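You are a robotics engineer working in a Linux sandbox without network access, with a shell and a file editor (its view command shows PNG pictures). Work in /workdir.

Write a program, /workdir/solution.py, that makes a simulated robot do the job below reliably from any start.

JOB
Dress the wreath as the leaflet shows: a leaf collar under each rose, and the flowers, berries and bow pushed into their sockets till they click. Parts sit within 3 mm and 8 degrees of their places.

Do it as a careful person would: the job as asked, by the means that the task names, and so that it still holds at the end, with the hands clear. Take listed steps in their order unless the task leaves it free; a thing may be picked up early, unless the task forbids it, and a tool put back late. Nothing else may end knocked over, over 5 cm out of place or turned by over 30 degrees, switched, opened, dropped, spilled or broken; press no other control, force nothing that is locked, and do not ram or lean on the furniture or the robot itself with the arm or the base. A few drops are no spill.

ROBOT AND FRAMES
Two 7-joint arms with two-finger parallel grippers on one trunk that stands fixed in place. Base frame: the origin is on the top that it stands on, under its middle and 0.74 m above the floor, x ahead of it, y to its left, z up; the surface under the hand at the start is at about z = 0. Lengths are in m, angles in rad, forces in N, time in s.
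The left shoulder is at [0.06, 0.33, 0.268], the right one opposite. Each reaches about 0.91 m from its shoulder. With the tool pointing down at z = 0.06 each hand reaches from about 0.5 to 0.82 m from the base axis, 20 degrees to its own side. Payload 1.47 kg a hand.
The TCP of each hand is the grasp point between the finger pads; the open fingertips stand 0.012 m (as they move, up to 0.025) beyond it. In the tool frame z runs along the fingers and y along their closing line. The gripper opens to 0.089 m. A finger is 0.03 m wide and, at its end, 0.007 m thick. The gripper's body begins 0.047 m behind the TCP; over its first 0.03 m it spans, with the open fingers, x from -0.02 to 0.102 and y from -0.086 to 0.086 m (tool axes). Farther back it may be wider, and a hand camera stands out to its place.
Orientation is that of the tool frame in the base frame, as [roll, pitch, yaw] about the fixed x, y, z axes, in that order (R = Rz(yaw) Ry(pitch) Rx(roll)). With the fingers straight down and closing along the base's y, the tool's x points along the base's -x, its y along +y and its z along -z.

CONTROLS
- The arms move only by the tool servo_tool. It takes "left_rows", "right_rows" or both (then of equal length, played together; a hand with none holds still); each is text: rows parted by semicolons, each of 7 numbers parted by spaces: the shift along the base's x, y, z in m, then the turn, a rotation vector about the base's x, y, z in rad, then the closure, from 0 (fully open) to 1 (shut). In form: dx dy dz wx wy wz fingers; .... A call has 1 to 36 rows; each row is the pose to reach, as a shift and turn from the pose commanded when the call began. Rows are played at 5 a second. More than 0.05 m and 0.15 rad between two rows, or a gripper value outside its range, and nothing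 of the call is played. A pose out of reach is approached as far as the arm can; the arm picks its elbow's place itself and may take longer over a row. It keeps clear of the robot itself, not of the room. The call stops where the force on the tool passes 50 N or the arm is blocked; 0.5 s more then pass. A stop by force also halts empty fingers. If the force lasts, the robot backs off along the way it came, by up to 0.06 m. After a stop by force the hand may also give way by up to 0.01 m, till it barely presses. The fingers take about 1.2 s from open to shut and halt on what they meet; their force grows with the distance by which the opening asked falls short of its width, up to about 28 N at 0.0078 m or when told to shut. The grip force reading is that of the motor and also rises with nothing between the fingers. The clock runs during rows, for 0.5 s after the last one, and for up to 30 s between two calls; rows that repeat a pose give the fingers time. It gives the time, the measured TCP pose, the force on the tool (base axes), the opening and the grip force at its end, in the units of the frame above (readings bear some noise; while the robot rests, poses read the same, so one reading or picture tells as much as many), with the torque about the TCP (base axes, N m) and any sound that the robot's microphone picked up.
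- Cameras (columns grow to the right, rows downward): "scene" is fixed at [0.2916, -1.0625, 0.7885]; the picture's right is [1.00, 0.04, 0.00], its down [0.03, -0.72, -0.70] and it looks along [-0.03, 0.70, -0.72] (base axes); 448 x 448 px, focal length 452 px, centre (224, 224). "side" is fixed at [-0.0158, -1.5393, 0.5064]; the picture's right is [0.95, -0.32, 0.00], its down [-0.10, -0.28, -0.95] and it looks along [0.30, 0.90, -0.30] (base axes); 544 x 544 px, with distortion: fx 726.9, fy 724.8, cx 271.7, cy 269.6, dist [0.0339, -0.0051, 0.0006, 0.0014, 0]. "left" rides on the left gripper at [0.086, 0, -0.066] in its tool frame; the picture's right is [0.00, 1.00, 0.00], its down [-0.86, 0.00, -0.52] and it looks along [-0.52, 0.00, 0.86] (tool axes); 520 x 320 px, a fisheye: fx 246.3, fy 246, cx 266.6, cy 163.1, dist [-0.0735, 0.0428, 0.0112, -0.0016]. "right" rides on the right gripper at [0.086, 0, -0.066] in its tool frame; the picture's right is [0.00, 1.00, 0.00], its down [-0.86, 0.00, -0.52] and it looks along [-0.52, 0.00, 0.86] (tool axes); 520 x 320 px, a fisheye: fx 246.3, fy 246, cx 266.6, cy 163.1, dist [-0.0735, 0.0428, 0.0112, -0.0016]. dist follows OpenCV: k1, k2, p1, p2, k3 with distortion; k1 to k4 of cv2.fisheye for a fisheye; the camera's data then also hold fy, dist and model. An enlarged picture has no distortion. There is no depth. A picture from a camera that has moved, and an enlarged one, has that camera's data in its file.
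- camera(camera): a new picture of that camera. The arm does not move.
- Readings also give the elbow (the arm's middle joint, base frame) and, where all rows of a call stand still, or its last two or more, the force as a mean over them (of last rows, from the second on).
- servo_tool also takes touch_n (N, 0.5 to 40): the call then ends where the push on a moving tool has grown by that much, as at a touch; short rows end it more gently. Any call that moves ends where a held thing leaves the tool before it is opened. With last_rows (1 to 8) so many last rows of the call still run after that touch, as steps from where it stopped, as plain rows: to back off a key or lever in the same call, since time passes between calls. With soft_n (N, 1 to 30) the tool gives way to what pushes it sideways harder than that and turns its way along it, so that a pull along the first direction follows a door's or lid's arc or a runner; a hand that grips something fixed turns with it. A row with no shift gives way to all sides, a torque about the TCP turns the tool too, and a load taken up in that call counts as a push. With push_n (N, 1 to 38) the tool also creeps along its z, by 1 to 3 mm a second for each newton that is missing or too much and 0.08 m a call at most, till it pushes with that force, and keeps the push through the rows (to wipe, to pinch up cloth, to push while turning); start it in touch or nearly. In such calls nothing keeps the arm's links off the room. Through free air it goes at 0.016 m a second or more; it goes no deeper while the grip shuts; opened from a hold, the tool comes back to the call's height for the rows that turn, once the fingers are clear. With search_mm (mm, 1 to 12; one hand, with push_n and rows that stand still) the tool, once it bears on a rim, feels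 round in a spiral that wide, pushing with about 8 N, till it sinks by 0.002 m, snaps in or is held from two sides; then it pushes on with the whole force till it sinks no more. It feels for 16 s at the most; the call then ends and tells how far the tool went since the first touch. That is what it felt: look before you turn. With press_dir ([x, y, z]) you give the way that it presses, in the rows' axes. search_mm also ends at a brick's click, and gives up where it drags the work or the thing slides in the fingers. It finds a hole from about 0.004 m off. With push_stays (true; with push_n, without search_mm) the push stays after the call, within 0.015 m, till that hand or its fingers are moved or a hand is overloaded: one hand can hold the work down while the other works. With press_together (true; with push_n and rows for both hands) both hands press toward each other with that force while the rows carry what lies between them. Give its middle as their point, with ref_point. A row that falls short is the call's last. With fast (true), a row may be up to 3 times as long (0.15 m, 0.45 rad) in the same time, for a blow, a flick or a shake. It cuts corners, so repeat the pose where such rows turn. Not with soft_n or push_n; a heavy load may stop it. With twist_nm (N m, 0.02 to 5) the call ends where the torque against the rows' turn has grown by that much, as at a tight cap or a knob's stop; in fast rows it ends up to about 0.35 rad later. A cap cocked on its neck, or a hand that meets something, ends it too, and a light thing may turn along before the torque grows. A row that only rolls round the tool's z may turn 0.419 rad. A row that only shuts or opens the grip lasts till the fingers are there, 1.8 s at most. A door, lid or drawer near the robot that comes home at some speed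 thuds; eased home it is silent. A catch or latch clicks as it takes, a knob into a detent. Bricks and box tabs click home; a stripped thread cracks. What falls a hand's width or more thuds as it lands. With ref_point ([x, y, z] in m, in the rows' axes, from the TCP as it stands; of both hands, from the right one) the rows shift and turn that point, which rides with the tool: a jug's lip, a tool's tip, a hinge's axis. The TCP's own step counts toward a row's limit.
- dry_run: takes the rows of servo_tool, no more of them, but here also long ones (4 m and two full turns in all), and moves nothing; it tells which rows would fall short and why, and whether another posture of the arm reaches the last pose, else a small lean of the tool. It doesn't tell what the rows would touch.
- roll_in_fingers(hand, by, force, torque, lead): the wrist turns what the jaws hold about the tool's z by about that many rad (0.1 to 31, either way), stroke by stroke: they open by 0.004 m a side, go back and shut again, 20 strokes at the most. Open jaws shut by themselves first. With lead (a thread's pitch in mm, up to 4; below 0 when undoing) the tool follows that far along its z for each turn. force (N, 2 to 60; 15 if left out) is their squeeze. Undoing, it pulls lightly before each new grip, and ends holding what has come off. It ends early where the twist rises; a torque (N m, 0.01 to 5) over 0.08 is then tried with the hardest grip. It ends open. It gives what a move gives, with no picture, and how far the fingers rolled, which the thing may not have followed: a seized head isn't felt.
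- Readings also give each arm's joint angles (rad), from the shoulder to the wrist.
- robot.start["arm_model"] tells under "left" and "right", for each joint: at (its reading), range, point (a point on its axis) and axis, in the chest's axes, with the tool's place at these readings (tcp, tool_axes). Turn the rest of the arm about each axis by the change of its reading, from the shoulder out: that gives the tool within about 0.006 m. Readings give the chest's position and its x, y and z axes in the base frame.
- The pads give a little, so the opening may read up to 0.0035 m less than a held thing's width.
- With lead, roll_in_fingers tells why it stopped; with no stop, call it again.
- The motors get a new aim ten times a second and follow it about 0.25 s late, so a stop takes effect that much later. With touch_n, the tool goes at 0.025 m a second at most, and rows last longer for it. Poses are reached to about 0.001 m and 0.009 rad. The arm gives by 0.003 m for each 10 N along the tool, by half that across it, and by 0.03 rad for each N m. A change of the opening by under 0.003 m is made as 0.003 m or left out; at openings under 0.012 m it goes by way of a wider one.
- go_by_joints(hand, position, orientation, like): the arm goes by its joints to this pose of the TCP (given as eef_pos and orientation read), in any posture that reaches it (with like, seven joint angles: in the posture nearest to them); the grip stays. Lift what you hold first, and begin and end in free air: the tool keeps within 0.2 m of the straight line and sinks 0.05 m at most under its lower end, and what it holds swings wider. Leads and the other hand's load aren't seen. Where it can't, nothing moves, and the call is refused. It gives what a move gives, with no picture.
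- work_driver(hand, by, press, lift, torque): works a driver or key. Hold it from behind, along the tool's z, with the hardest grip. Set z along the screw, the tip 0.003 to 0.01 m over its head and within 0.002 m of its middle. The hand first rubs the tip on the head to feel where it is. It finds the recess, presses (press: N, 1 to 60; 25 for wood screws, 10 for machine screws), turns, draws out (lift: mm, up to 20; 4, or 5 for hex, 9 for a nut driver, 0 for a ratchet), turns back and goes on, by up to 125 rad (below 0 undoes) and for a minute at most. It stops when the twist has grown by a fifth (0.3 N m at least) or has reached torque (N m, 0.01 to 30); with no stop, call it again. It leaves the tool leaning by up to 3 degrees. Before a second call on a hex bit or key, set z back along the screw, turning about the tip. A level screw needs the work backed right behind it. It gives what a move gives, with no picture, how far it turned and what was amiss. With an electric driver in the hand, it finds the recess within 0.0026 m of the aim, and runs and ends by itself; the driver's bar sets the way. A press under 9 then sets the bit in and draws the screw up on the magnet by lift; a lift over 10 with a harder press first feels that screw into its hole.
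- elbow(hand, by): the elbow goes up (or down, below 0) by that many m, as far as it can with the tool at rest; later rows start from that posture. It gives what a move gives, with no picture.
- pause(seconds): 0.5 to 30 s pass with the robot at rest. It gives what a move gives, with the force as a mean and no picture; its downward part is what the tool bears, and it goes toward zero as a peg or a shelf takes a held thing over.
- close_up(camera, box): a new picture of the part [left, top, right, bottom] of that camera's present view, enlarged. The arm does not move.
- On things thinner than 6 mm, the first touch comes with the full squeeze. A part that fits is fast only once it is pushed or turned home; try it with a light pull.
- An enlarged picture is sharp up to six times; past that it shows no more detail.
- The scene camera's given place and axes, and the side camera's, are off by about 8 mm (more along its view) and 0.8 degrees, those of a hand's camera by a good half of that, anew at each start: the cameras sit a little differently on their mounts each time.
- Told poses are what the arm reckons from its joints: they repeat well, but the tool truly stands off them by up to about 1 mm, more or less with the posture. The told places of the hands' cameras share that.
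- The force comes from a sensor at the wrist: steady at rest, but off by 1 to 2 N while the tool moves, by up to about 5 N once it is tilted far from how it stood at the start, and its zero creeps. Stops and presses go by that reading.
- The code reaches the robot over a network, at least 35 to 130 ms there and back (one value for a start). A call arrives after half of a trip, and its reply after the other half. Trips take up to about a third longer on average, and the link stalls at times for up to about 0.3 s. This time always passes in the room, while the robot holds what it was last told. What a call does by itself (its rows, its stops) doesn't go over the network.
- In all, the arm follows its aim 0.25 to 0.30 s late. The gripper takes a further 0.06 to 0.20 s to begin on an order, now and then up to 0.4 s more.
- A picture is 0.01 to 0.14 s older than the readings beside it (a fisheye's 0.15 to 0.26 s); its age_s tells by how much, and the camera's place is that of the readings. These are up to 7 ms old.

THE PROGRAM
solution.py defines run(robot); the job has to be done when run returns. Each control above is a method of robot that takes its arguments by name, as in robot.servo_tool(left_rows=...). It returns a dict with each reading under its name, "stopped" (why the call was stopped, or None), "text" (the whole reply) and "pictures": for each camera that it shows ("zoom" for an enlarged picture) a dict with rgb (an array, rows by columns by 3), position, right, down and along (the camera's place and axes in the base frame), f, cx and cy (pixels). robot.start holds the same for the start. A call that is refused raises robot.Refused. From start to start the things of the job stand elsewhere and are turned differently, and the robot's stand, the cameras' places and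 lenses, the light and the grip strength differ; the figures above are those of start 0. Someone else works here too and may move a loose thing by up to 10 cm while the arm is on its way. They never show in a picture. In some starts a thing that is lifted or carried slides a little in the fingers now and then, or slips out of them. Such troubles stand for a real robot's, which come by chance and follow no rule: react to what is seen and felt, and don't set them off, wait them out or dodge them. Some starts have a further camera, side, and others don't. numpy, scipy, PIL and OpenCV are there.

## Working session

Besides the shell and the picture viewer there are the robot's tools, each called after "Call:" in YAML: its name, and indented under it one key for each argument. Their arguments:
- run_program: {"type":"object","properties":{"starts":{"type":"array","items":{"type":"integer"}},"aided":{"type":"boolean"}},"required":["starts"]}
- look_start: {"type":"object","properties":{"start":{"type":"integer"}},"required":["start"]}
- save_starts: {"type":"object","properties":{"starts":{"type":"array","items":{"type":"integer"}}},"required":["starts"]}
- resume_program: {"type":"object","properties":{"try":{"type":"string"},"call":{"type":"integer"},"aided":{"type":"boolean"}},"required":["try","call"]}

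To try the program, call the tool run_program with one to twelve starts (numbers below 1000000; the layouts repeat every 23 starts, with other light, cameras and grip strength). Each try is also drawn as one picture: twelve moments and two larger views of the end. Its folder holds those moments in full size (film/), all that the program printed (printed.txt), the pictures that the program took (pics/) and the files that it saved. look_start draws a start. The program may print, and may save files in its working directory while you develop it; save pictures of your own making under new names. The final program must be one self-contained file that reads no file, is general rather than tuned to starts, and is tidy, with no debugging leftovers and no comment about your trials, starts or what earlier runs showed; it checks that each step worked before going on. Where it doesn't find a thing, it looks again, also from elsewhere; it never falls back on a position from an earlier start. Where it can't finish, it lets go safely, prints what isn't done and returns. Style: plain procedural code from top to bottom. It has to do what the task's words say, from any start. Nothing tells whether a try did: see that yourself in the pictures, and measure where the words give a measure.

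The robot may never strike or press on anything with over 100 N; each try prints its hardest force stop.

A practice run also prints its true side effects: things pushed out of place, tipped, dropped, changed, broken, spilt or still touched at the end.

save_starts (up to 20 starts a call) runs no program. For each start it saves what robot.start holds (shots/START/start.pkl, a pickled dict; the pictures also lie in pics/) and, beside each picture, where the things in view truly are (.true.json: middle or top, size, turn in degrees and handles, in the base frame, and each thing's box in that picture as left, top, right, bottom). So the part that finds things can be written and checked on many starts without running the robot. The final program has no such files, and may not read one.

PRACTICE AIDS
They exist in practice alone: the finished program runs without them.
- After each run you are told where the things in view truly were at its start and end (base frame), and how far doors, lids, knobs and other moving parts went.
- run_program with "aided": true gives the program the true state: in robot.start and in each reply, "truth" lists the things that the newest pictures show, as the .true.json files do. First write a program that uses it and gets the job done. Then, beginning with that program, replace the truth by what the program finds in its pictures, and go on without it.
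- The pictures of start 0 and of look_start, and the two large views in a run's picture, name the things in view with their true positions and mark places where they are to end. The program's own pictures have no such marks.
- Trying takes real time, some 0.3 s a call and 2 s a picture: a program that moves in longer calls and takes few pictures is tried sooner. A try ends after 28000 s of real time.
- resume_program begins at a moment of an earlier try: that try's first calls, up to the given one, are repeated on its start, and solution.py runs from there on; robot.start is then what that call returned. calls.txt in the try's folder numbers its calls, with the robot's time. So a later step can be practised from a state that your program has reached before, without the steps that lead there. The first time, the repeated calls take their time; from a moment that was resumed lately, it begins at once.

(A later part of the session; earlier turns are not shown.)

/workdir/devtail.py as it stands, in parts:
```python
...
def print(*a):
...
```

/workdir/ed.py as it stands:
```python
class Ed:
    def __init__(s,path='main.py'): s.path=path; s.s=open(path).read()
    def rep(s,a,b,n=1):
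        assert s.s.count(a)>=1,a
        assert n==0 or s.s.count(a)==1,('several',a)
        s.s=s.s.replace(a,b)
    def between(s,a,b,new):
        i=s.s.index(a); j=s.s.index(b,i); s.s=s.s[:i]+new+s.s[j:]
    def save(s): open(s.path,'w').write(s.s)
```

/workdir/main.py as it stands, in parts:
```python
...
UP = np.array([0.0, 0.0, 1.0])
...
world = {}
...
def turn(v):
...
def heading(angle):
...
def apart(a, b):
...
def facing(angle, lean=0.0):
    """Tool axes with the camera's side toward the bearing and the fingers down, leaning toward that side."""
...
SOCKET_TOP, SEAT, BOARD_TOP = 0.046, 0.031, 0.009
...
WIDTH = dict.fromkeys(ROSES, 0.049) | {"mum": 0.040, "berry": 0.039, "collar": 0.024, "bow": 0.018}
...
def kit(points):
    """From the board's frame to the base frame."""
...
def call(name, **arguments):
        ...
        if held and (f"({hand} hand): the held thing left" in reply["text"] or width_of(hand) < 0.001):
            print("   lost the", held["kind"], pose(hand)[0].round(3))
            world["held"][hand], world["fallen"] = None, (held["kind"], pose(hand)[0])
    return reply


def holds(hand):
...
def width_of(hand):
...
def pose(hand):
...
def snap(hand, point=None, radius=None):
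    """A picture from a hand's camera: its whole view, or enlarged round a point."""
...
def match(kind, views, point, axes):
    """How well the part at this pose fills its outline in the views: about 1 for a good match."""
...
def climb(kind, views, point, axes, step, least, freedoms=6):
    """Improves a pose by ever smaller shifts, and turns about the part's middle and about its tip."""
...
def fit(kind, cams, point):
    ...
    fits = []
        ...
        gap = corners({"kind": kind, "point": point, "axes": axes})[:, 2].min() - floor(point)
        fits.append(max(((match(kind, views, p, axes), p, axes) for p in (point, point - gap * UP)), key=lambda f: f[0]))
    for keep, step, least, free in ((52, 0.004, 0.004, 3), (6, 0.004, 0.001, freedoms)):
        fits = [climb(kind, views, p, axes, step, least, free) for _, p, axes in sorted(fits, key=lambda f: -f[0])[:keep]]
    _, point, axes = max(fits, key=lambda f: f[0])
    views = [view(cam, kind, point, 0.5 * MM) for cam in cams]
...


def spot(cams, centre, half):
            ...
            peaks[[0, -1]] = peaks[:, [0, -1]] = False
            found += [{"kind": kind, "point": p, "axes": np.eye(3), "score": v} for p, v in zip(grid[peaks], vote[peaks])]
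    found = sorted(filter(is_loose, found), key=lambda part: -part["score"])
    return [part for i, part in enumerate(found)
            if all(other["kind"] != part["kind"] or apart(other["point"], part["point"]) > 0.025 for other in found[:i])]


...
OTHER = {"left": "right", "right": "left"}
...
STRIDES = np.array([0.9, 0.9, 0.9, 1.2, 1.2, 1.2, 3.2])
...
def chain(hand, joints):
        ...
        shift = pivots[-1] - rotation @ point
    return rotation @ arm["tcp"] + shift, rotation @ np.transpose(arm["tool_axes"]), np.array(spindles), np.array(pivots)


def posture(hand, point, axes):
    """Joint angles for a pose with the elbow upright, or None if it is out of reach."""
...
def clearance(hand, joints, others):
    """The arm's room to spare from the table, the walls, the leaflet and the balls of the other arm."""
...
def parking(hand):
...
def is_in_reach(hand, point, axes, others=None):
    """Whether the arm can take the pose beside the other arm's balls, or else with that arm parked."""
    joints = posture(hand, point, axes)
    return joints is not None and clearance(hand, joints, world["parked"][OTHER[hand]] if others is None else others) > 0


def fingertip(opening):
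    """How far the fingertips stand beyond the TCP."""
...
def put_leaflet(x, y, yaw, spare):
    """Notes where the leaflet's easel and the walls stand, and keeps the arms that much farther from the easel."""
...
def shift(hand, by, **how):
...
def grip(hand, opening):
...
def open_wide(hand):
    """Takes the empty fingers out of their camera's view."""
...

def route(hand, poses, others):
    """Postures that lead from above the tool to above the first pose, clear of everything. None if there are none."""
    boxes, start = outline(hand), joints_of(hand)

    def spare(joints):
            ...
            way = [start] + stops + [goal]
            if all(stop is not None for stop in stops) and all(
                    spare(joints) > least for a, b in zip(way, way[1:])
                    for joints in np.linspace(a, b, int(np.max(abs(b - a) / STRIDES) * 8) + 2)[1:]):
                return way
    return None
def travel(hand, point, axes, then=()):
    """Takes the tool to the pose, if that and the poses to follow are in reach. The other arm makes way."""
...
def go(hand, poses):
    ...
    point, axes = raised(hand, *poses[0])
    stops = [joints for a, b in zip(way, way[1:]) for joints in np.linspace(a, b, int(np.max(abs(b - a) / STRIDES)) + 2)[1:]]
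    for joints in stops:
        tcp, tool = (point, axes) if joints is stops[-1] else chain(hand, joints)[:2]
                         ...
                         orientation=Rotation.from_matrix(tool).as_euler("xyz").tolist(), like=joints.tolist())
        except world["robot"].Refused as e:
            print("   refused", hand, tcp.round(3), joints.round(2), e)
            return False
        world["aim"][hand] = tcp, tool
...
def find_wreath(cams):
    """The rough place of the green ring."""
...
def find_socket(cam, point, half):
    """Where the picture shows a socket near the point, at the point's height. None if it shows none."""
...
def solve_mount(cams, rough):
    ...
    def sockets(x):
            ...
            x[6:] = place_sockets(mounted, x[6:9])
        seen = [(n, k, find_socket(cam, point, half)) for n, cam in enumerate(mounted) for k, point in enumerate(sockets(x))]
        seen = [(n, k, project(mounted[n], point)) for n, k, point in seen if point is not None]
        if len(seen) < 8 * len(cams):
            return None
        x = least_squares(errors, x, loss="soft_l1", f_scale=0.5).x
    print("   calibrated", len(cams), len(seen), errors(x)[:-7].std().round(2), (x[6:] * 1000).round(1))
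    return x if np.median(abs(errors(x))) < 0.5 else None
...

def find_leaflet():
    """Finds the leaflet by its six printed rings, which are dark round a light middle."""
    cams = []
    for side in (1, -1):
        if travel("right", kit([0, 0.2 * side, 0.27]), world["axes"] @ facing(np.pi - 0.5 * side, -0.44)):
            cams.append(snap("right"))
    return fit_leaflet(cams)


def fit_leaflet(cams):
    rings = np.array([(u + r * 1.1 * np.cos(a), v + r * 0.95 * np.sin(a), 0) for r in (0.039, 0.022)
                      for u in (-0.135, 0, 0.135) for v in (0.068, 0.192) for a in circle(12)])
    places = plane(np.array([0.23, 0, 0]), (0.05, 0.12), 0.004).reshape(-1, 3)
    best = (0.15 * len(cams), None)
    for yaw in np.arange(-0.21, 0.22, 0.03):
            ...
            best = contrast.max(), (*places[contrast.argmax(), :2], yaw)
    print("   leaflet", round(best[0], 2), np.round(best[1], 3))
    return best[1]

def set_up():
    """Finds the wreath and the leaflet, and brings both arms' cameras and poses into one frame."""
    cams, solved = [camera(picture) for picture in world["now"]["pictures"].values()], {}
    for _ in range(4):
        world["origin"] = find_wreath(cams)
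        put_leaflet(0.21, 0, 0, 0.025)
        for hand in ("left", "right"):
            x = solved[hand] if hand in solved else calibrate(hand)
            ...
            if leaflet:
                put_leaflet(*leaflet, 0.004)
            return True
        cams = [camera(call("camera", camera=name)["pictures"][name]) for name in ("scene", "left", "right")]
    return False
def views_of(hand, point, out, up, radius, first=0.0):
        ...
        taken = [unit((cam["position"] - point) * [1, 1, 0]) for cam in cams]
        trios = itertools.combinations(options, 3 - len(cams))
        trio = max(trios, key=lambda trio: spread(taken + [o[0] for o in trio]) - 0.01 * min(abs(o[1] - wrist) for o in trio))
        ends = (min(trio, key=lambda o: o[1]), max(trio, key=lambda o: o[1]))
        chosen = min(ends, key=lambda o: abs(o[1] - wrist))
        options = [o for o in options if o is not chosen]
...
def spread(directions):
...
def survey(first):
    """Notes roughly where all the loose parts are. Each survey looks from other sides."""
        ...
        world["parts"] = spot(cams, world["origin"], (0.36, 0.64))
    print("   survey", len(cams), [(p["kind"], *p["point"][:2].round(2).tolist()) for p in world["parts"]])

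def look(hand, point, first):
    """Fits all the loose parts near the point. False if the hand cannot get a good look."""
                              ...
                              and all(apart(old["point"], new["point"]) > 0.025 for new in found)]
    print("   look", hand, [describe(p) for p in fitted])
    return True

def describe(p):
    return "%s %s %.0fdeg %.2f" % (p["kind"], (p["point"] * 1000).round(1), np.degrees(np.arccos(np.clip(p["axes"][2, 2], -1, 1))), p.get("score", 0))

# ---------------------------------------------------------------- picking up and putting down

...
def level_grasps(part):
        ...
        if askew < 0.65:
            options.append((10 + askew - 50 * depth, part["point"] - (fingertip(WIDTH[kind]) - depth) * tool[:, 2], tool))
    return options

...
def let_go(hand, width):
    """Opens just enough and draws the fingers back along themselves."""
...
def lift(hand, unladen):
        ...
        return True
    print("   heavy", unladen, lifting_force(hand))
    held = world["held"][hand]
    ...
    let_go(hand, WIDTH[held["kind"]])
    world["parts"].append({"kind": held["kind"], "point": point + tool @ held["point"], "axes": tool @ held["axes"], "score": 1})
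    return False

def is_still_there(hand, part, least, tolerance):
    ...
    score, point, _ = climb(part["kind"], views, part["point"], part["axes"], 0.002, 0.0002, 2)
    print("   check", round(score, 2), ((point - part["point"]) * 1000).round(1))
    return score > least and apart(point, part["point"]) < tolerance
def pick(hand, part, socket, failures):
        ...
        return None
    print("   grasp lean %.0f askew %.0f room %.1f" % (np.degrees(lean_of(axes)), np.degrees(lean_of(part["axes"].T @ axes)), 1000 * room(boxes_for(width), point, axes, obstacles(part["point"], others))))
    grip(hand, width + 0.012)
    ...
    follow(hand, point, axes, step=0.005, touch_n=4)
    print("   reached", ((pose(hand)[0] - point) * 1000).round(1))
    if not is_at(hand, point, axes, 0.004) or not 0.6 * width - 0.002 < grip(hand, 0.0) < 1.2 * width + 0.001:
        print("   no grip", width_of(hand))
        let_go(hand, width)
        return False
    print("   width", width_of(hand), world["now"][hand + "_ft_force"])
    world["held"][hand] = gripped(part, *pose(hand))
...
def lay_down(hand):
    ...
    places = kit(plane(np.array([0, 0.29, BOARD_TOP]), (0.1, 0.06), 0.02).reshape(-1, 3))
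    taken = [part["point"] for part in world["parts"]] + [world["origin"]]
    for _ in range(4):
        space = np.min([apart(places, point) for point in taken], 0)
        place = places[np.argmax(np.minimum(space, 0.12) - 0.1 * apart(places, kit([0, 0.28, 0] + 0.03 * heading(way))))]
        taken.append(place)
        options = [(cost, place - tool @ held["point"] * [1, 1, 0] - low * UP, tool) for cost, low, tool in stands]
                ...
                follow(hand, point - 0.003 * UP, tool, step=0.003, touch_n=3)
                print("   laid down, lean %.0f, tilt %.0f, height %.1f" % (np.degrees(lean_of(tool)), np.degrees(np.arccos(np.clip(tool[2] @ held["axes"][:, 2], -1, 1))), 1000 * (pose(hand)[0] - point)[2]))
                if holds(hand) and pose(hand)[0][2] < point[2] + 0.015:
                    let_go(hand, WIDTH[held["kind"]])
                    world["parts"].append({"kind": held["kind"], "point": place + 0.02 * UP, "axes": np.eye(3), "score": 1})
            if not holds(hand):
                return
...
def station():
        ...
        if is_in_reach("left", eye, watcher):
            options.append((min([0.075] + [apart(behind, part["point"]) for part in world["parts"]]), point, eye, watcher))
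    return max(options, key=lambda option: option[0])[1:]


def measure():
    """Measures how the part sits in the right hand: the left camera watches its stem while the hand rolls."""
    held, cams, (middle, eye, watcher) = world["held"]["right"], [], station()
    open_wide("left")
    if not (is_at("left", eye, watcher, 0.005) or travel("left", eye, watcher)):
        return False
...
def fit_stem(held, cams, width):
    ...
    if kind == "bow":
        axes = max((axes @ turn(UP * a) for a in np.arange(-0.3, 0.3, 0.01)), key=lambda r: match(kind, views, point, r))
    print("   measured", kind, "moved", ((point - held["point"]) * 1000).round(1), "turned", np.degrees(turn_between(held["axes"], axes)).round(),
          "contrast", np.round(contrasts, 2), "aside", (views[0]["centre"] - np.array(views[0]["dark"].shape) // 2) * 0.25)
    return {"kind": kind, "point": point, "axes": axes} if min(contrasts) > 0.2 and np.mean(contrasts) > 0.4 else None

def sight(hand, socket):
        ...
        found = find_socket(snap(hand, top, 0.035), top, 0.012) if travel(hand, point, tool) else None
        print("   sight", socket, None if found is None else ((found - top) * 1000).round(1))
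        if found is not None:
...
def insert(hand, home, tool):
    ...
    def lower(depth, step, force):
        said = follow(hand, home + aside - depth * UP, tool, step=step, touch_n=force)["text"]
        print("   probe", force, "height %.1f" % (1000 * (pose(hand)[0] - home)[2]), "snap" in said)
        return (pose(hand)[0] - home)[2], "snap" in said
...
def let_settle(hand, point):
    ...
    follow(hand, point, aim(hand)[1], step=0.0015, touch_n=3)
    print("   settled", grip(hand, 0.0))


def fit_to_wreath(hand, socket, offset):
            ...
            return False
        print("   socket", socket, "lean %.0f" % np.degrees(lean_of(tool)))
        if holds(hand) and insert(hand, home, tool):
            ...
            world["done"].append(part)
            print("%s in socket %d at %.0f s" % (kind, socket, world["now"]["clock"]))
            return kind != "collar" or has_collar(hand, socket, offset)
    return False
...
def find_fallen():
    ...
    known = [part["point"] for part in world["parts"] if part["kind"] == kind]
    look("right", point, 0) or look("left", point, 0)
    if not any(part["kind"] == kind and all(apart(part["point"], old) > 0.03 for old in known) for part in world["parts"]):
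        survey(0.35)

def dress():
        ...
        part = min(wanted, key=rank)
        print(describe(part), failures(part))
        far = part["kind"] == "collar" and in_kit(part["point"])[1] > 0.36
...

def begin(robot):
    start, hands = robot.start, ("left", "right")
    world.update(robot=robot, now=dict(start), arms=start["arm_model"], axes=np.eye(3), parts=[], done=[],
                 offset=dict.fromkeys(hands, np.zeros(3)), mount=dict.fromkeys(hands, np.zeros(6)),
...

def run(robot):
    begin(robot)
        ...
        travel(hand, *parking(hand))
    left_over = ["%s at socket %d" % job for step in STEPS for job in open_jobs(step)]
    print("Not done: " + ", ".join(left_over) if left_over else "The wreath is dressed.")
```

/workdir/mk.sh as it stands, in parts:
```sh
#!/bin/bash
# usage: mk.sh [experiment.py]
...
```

```bash
cd /workdir && cp main.py main_dev.py && cp main.py final.py && cat > tidy.py <<'EOF'
from ed import Ed
e = Ed('final.py')

# prints
e.rep('''            print("   lost the", held["kind"], pose(hand)[0].round(3))
''', '''            print(f"The {held['kind']} slipped out of the {hand} hand.")
''')
e.rep('''        except world["robot"].Refused as e:
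            print("   refused", hand, tcp.round(3), joints.round(2), e)
''', '''        except world["robot"].Refused:
''')
for start in ('    print("   calibrated"', '    print("   leaflet"', '    print("   survey"', '    print("   look"',
              '    print("   heavy"', '    print("   check"', '    print("   grasp lean', '    print("   reached"',
              '        print("   no grip"', '    print("   width"', '                print("   laid down',
              '        print("   sight"', '        print("   probe"', '        print("   socket"',
              '        print(describe(part)'):
    i = e.s.index('\n' + start) + 1
    e.s = e.s[:i] + e.s[e.s.index('\n', i) + 1:]
e.between('    print("   measured"', '    return {"kind": kind, "point": point, "axes": axes} if min', '')
e.between('def describe(p):', '# ---------------------------------------------------------------- picking up', '')
e.rep('''    print("   settled", grip(hand, 0.0))
''', '''    grip(hand, 0.0)
''')
e.rep('''            print("%s in socket %d at %.0f s" % (kind, socket, world["now"]["clock"]))
''', '')

# the leaflet is looked for from several places
e.between('def find_leaflet():', 'def fit_leaflet(cams):', '''def find_leaflet():
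    """The leaflet's place and turn in the board's frame, or None if it is not seen from anywhere."""
    for aside, spin, height in ((0.2, 0.5, 0.27), (0.1, 0.25, 0.24), (0.27, 0.65, 0.3)):
        cams = []
        for side in (1, -1):
            if travel("right", kit([0, aside * side, height]), world["axes"] @ facing(np.pi - spin * side, -0.44)):
                cams.append(snap("right"))
        leaflet = fit_leaflet(cams)
        if leaflet:
            return leaflet
    return None


''')
e.rep('''def fit_leaflet(cams):
''', '''def fit_leaflet(cams):
    """Places the leaflet by its six printed rings, which are dark round a light middle."""
''')
e.rep('''def set_up():
    """Finds the wreath and the leaflet, and brings both arms' cameras and poses into one frame."""
''', '''def shun_far_side():
    """Till the leaflet is found, the arms keep well clear of all the room behind the wreath."""
    put_leaflet(0.21, 0, 0, 0.025)


def set_up():
    """Finds the wreath and the leaflet, and brings both arms' cameras and poses into one frame. True if it could."""
''')
e.rep('''        world["origin"] = find_wreath(cams)
        put_leaflet(0.21, 0, 0, 0.025)
''', '''        world["origin"] = find_wreath(cams)
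        shun_far_side()
''')
e.rep('''                put_leaflet(0.21, 0, 0, 0.025)
''', '''                shun_far_side()
''')
e.rep('''                put_leaflet(*leaflet, 0.004)
            return True
''', '''                put_leaflet(*leaflet, 0.004)
            return leaflet is not None
''')

# long lines
e.rep('''        fits.append(max(((match(kind, views, p, axes), p, axes) for p in (point, point - gap * UP)), key=lambda f: f[0]))
    for keep, step, least, free in ((52, 0.004, 0.004, 3), (6, 0.004, 0.001, freedoms)):
        fits = [climb(kind, views, p, axes, step, least, free) for _, p, axes in sorted(fits, key=lambda f: -f[0])[:keep]]
''', '''        floating, resting = ((match(kind, views, p, axes), p, axes) for p in (point, point - gap * UP))
        fits.append(max(floating, resting, key=lambda f: f[0]))
    for keep, step, least, free in ((52, 0.004, 0.004, 3), (6, 0.004, 0.001, freedoms)):
        fits.sort(key=lambda f: -f[0])
        fits = [climb(kind, views, p, axes, step, least, free) for _, p, axes in fits[:keep]]
''')
e.rep('''            found += [{"kind": kind, "point": p, "axes": np.eye(3), "score": v} for p, v in zip(grid[peaks], vote[peaks])]
    found = sorted(filter(is_loose, found), key=lambda part: -part["score"])
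    return [part for i, part in enumerate(found)
            if all(other["kind"] != part["kind"] or apart(other["point"], part["point"]) > 0.025 for other in found[:i])]
''', '''            found += [{"kind": kind, "point": point, "axes": np.eye(3), "score": score}
                      for point, score in zip(grid[peaks], vote[peaks])]
    found = sorted(filter(is_loose, found), key=lambda part: -part["score"])
    return [part for i, part in enumerate(found) if all(
        other["kind"] != part["kind"] or apart(other["point"], part["point"]) > 0.025 for other in found[:i])]
''')
e.rep('''    return rotation @ arm["tcp"] + shift, rotation @ np.transpose(arm["tool_axes"]), np.array(spindles), np.array(pivots)
''', '''    tcp, tool = rotation @ arm["tcp"] + shift, rotation @ np.transpose(arm["tool_axes"])
    return tcp, tool, np.array(spindles), np.array(pivots)
''')
e.rep('''    joints = posture(hand, point, axes)
    return joints is not None and clearance(hand, joints, world["parked"][OTHER[hand]] if others is None else others) > 0
''', '''    joints, others = posture(hand, point, axes), world["parked"][OTHER[hand]] if others is None else others
    return joints is not None and clearance(hand, joints, others) > 0
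''')
e.rep('''    stops = [joints for a, b in zip(way, way[1:]) for joints in np.linspace(a, b, int(np.max(abs(b - a) / STRIDES)) + 2)[1:]]
''', '''    stops = list(strides(way, 1))
''')
e.rep('''            if all(stop is not None for stop in stops) and all(
                    spare(joints) > least for a, b in zip(way, way[1:])
                    for joints in np.linspace(a, b, int(np.max(abs(b - a) / STRIDES) * 8) + 2)[1:]):
''', '''            if all(stop is not None for stop in stops) and all(spare(joints) > least for joints in strides(way, 8)):
''')
e.rep('''def route(hand, poses, others):
''', '''def strides(way, fineness):
    """Postures along a way, that many to a stride."""
    for a, b in zip(way, way[1:]):
        yield from np.linspace(a, b, int(np.max(abs(b - a) / STRIDES) * fineness) + 2)[1:]


def route(hand, poses, others):
''')
e.rep('''        seen = [(n, k, find_socket(cam, point, half)) for n, cam in enumerate(mounted) for k, point in enumerate(sockets(x))]
''', '''        seen = [(n, k, find_socket(cam, point, half))
                for n, cam in enumerate(mounted) for k, point in enumerate(sockets(x))]
''')
e.rep('''        trios = itertools.combinations(options, 3 - len(cams))
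        trio = max(trios, key=lambda trio: spread(taken + [o[0] for o in trio]) - 0.01 * min(abs(o[1] - wrist) for o in trio))
        ends = (min(trio, key=lambda o: o[1]), max(trio, key=lambda o: o[1]))
''', '''        best = max(itertools.combinations(options, 3 - len(cams)),
                   key=lambda rest: spread(taken + [o[0] for o in rest]) - 0.01 * min(abs(o[1] - wrist) for o in rest))
        ends = (min(best, key=lambda o: o[1]), max(best, key=lambda o: o[1]))
''')
e.rep('''            options.append((10 + askew - 50 * depth, part["point"] - (fingertip(WIDTH[kind]) - depth) * tool[:, 2], tool))
''', '''            point = part["point"] - (fingertip(WIDTH[kind]) - depth) * tool[:, 2]
            options.append((10 + askew - 50 * depth, point, tool))
''')
e.rep('''    world["parts"].append({"kind": held["kind"], "point": point + tool @ held["point"], "axes": tool @ held["axes"], "score": 1})
''', '''    world["parts"].append(held | {"point": point + tool @ held["point"], "axes": tool @ held["axes"], "score": 1})
''')
e.rep('''        place = places[np.argmax(np.minimum(space, 0.12) - 0.1 * apart(places, kit([0, 0.28, 0] + 0.03 * heading(way))))]
''', '''        place = places[np.argmax(np.minimum(space, 0.12) - 0.1 * apart(places, favoured))]
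''')
e.rep('''    taken = [part["point"] for part in world["parts"]] + [world["origin"]]
''', '''    favoured = kit([0, 0.28, 0] + 0.03 * heading(way))
    taken = [part["point"] for part in world["parts"]] + [world["origin"]]
''')
e.rep('''                    world["parts"].append({"kind": held["kind"], "point": place + 0.02 * UP, "axes": np.eye(3), "score": 1})
''', '''                    world["parts"].append(held | {"point": place + 0.02 * UP, "axes": np.eye(3), "score": 1})
''')
e.rep('''            options.append((min([0.075] + [apart(behind, part["point"]) for part in world["parts"]]), point, eye, watcher))
    return max(options, key=lambda option: option[0])[1:]
''', '''            bare = min([0.075] + [apart(behind, part["point"]) for part in world["parts"]])
            options.append((bare, point, eye, watcher))
    return max(options, key=lambda option: option[0])[1:] if options else None
''')
e.rep('''    held, cams, (middle, eye, watcher) = world["held"]["right"], [], station()
    open_wide("left")
''', '''    held, cams, places = world["held"]["right"], [], station()
    if places is None:
        return False
    middle, eye, watcher = places
    open_wide("left")
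''')
e.rep('''        axes = max((axes @ turn(UP * a) for a in np.arange(-0.3, 0.3, 0.01)), key=lambda r: match(kind, views, point, r))
''', '''        spun = [axes @ turn(UP * spin) for spin in np.arange(-0.3, 0.3, 0.01)]
        axes = max(spun, key=lambda guess: match(kind, views, point, guess))
''')
e.rep('''    if not any(part["kind"] == kind and all(apart(part["point"], old) > 0.03 for old in known) for part in world["parts"]):
''', '''    seen = [part["point"] for part in world["parts"] if part["kind"] == kind]
    if not any(all(apart(new, old) > 0.03 for old in known) for new in seen):
''')
e.rep('''    look("right", point, 0) or look("left", point, 0)
''', '''    if not look("right", point, 0):
        look("left", point, 0)
''')

# ending
e.between('def run(robot):', '    left_over =', '''def withdraw(hand):
    """Sets down what the hand still holds, and takes it clear of the wreath."""
    if holds(hand):
        shift(hand, (BOARD_TOP - pose(hand)[0][2]) * UP, step=0.005, touch_n=3)
        let_go(hand, width_of(hand))
    travel(hand, *parking(hand))


def run(robot):
    begin(robot)
    try:
        if set_up():
            survey(0.0)
            dress()
    except robot.Refused as refusal:
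        print("The robot refused a call:", refusal)
    for hand in OTHER:
        withdraw(hand)
''')
e.rep('''def begin(robot):
''', '''def begin(robot):
    """Starts the record of what is known about the robot and the things."""
''')
e.save()
EOF
python tidy.py && awk 'length>120{print FILENAME": "FNR": "length}' final.py; grep -n "print" final.py; wc -l final.py; python -m pyflakes final.py 2>&1 | head; diff main_dev.py final.py | head -330
```

```text
163:            print(f"The {held['kind']} slipped out of the {hand} hand.")
429:    """False for what is printed on the leaflet, belongs to the robot, or lies in the wreath or a part fitted to it."""
858:    """Places the leaflet by its six printed rings, which are dark round a light middle."""
1434:        print("The robot refused a call:", refusal)
1438:    print("Not done: " + ", ".join(left_over) if left_over else "The wreath is dressed.")
1438 final.py
python3.13: No module named pyflakes
163c163
<             print("   lost the", held["kind"], pose(hand)[0].round(3))
---
>             print(f"The {held['kind']} slipped out of the {hand} hand.")
386c386,387
<         fits.append(max(((match(kind, views, p, axes), p, axes) for p in (point, point - gap * UP)), key=lambda f: f[0]))
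---
>         floating, resting = ((match(kind, views, p, axes), p, axes) for p in (point, point - gap * UP))
>         fits.append(max(floating, resting, key=lambda f: f[0]))
388c389,390
<         fits = [climb(kind, views, p, axes, step, least, free) for _, p, axes in sorted(fits, key=lambda f: -f[0])[:keep]]
---
>         fits.sort(key=lambda f: -f[0])
>         fits = [climb(kind, views, p, axes, step, least, free) for _, p, axes in fits[:keep]]
419c421,422
<             found += [{"kind": kind, "point": p, "axes": np.eye(3), "score": v} for p, v in zip(grid[peaks], vote[peaks])]
---
>             found += [{"kind": kind, "point": point, "axes": np.eye(3), "score": score}
>                       for point, score in zip(grid[peaks], vote[peaks])]
421,422c424,425
<     return [part for i, part in enumerate(found)
<             if all(other["kind"] != part["kind"] or apart(other["point"], part["point"]) > 0.025 for other in found[:i])]
---
>     return [part for i, part in enumerate(found) if all(
>         other["kind"] != part["kind"] or apart(other["point"], part["point"]) > 0.025 for other in found[:i])]
462c465,466
<     return rotation @ arm["tcp"] + shift, rotation @ np.transpose(arm["tool_axes"]), np.array(spindles), np.array(pivots)
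---
>     tcp, tool = rotation @ arm["tcp"] + shift, rotation @ np.transpose(arm["tool_axes"])
>     return tcp, tool, np.array(spindles), np.array(pivots)
516,517c520,521
<     joints = posture(hand, point, axes)
<     return joints is not None and clearance(hand, joints, world["parked"][OTHER[hand]] if others is None else others) > 0
---
>     joints, others = posture(hand, point, axes), world["parked"][OTHER[hand]] if others is None else others
>     return joints is not None and clearance(hand, joints, others) > 0
652a657,662
> def strides(way, fineness):
>     """Postures along a way, that many to a stride."""
>     for a, b in zip(way, way[1:]):
>         yield from np.linspace(a, b, int(np.max(abs(b - a) / STRIDES) * fineness) + 2)[1:]
> 
> 
676,678c686
<             if all(stop is not None for stop in stops) and all(
<                     spare(joints) > least for a, b in zip(way, way[1:])
<                     for joints in np.linspace(a, b, int(np.max(abs(b - a) / STRIDES) * 8) + 2)[1:]):
---
>             if all(stop is not None for stop in stops) and all(spare(joints) > least for joints in strides(way, 8)):
710c718
<     stops = [joints for a, b in zip(way, way[1:]) for joints in np.linspace(a, b, int(np.max(abs(b - a) / STRIDES)) + 2)[1:]]
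---
>     stops = list(strides(way, 1))
716,717c724
<         except world["robot"].Refused as e:
<             print("   refused", hand, tcp.round(3), joints.round(2), e)
---
>         except world["robot"].Refused:
813c820,821
<         seen = [(n, k, find_socket(cam, point, half)) for n, cam in enumerate(mounted) for k, point in enumerate(sockets(x))]
---
>         seen = [(n, k, find_socket(cam, point, half))
>                 for n, cam in enumerate(mounted) for k, point in enumerate(sockets(x))]
818d825
<     print("   calibrated", len(cams), len(seen), errors(x)[:-7].std().round(2), (x[6:] * 1000).round(1))
838,843c845,854
<     """Finds the leaflet by its six printed rings, which are dark round a light middle."""
<     cams = []
<     for side in (1, -1):
<         if travel("right", kit([0, 0.2 * side, 0.27]), world["axes"] @ facing(np.pi - 0.5 * side, -0.44)):
<             cams.append(snap("right"))
<     return fit_leaflet(cams)
---
>     """The leaflet's place and turn in the board's frame, or None if it is not seen from anywhere."""
>     for aside, spin, height in ((0.2, 0.5, 0.27), (0.1, 0.25, 0.24), (0.27, 0.65, 0.3)):
>         cams = []
>         for side in (1, -1):
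>             if travel("right", kit([0, aside * side, height]), world["axes"] @ facing(np.pi - spin * side, -0.44)):
>                 cams.append(snap("right"))
>         leaflet = fit_leaflet(cams)
>         if leaflet:
>             return leaflet
>     return None
846a858
>     """Places the leaflet by its six printed rings, which are dark round a light middle."""
857d868
<     print("   leaflet", round(best[0], 2), np.round(best[1], 3))
860a872,876
> def shun_far_side():
>     """Till the leaflet is found, the arms keep well clear of all the room behind the wreath."""
>     put_leaflet(0.21, 0, 0, 0.025)
> 
> 
862c878
<     """Finds the wreath and the leaflet, and brings both arms' cameras and poses into one frame."""
---
>     """Finds the wreath and the leaflet, and brings both arms' cameras and poses into one frame. True if it could."""
866c882
<         put_leaflet(0.21, 0, 0, 0.025)
---
>         shun_far_side()
871c887
<                 put_leaflet(0.21, 0, 0, 0.025)
---
>                 shun_far_side()
878c894
<             return True
---
>             return leaflet is not None
897,899c913,915
<         trios = itertools.combinations(options, 3 - len(cams))
<         trio = max(trios, key=lambda trio: spread(taken + [o[0] for o in trio]) - 0.01 * min(abs(o[1] - wrist) for o in trio))
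<         ends = (min(trio, key=lambda o: o[1]), max(trio, key=lambda o: o[1]))
---
>         best = max(itertools.combinations(options, 3 - len(cams)),
>                    key=lambda rest: spread(taken + [o[0] for o in rest]) - 0.01 * min(abs(o[1] - wrist) for o in rest))
>         ends = (min(best, key=lambda o: o[1]), max(best, key=lambda o: o[1]))
920d935
<     print("   survey", len(cams), [(p["kind"], *p["point"][:2].round(2).tolist()) for p in world["parts"]])
936d950
<     print("   look", hand, [describe(p) for p in fitted])
940,943d953
< def describe(p):
<     return "%s %s %.0fdeg %.2f" % (p["kind"], (p["point"] * 1000).round(1), np.degrees(np.arccos(np.clip(p["axes"][2, 2], -1, 1))), p.get("score", 0))
< 
< 
1020c1030,1031
<             options.append((10 + askew - 50 * depth, part["point"] - (fingertip(WIDTH[kind]) - depth) * tool[:, 2], tool))
---
>             point = part["point"] - (fingertip(WIDTH[kind]) - depth) * tool[:, 2]
>             options.append((10 + askew - 50 * depth, point, tool))
1055d1065
<     print("   heavy", unladen, lifting_force(hand))
1059c1069
<     world["parts"].append({"kind": held["kind"], "point": point + tool @ held["point"], "axes": tool @ held["axes"], "score": 1})
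---
>     world["parts"].append(held | {"point": point + tool @ held["point"], "axes": tool @ held["axes"], "score": 1})
1066d1075
<     print("   check", round(score, 2), ((point - part["point"]) * 1000).round(1))
1085d1093
<     print("   grasp lean %.0f askew %.0f room %.1f" % (np.degrees(lean_of(axes)), np.degrees(lean_of(part["axes"].T @ axes)), 1000 * room(boxes_for(width), point, axes, obstacles(part["point"], others))))
1091d1098
<     print("   reached", ((pose(hand)[0] - point) * 1000).round(1))
1093d1099
<         print("   no grip", width_of(hand))
1096d1101
<     print("   width", width_of(hand), world["now"][hand + "_ft_force"])
1117a1123
>     favoured = kit([0, 0.28, 0] + 0.03 * heading(way))
1121c1127
<         place = places[np.argmax(np.minimum(space, 0.12) - 0.1 * apart(places, kit([0, 0.28, 0] + 0.03 * heading(way))))]
---
>         place = places[np.argmax(np.minimum(space, 0.12) - 0.1 * apart(places, favoured))]
1127d1132
<                 print("   laid down, lean %.0f, tilt %.0f, height %.1f" % (np.degrees(lean_of(tool)), np.degrees(np.arccos(np.clip(tool[2] @ held["axes"][:, 2], -1, 1))), 1000 * (pose(hand)[0] - point)[2]))
1130c1135
<                     world["parts"].append({"kind": held["kind"], "point": place + 0.02 * UP, "axes": np.eye(3), "score": 1})
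---
>                     world["parts"].append(held | {"point": place + 0.02 * UP, "axes": np.eye(3), "score": 1})
1152,1153c1157,1159
<             options.append((min([0.075] + [apart(behind, part["point"]) for part in world["parts"]]), point, eye, watcher))
<     return max(options, key=lambda option: option[0])[1:]
---
>             bare = min([0.075] + [apart(behind, part["point"]) for part in world["parts"]])
>             options.append((bare, point, eye, watcher))
>     return max(options, key=lambda option: option[0])[1:] if options else None
1158c1164,1167
<     held, cams, (middle, eye, watcher) = world["held"]["right"], [], station()
---
>     held, cams, places = world["held"]["right"], [], station()
>     if places is None:
>         return False
>     middle, eye, watcher = places
1233,1235c1242,1243
<         axes = max((axes @ turn(UP * a) for a in np.arange(-0.3, 0.3, 0.01)), key=lambda r: match(kind, views, point, r))
<     print("   measured", kind, "moved", ((point - held["point"]) * 1000).round(1), "turned", np.degrees(turn_between(held["axes"], axes)).round(),
<           "contrast", np.round(contrasts, 2), "aside", (views[0]["centre"] - np.array(views[0]["dark"].shape) // 2) * 0.25)
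---
>         spun = [axes @ turn(UP * spin) for spin in np.arange(-0.3, 0.3, 0.01)]
>         axes = max(spun, key=lambda guess: match(kind, views, point, guess))
1247d1254
<         print("   sight", socket, None if found is None else ((found - top) * 1000).round(1))
1259d1265
<         print("   probe", force, "height %.1f" % (1000 * (pose(hand)[0] - home)[2]), "snap" in said)
1286c1292
<     print("   settled", grip(hand, 0.0))
---
>     grip(hand, 0.0)
1306d1311
<         print("   socket", socket, "lean %.0f" % np.degrees(lean_of(tool)))
1313d1317
<             print("%s in socket %d at %.0f s" % (kind, socket, world["now"]["clock"]))
1363,1364c1367,1370
<     look("right", point, 0) or look("left", point, 0)
<     if not any(part["kind"] == kind and all(apart(part["point"], old) > 0.03 for old in known) for part in world["parts"]):
---
>     if not look("right", point, 0):
>         look("left", point, 0)
>     seen = [part["point"] for part in world["parts"] if part["kind"] == kind]
>     if not any(all(apart(new, old) > 0.03 for old in known) for new in seen):
1391d1396
<         print(describe(part), failures(part))
1403a1409
>     """Starts the record of what is known about the robot and the things."""
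1412a1419,1426
> def withdraw(hand):
>     """Sets down what the hand still holds, and takes it clear of the wreath."""
>     if holds(hand):
>         shift(hand, (BOARD_TOP - pose(hand)[0][2]) * UP, step=0.005, touch_n=3)
>         let_go(hand, width_of(hand))
>     travel(hand, *parking(hand))
> 
> 
1415,1417c1429,1434
<     if set_up():
<         survey(0.0)
<         dress()
---
>     try:
>         if set_up():
>             survey(0.0)
>             dress()
>     except robot.Refused as refusal:
>         print("The robot refused a call:", refusal)
1419,1422c1436
<         if holds(hand):
<             shift(hand, (BOARD_TOP - pose(hand)[0][2]) * UP, step=0.005, touch_n=3)
<             let_go(hand, width_of(hand))
<         travel(hand, *parking(hand))
---
>         withdraw(hand)
```

```bash
cd /workdir && python - <<'EOF'
s=open('tidy.py').read()
i=s.index('# prints'); j=s.index('# the leaflet is looked')
head=s[:i]
open('strip.py','w').write("import shutil; shutil.copy('main.py','final.py')\n"+head+s[i:j]+"e.save()\n")
open('tidy_once.py','w').write(head.replace('final.py','main.py')+s[j:])
EOF
cp final.py final_a.py && python tidy_once.py && python strip.py && diff final.py final_a.py && echo same && ./mk.sh
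```

```text
same
```

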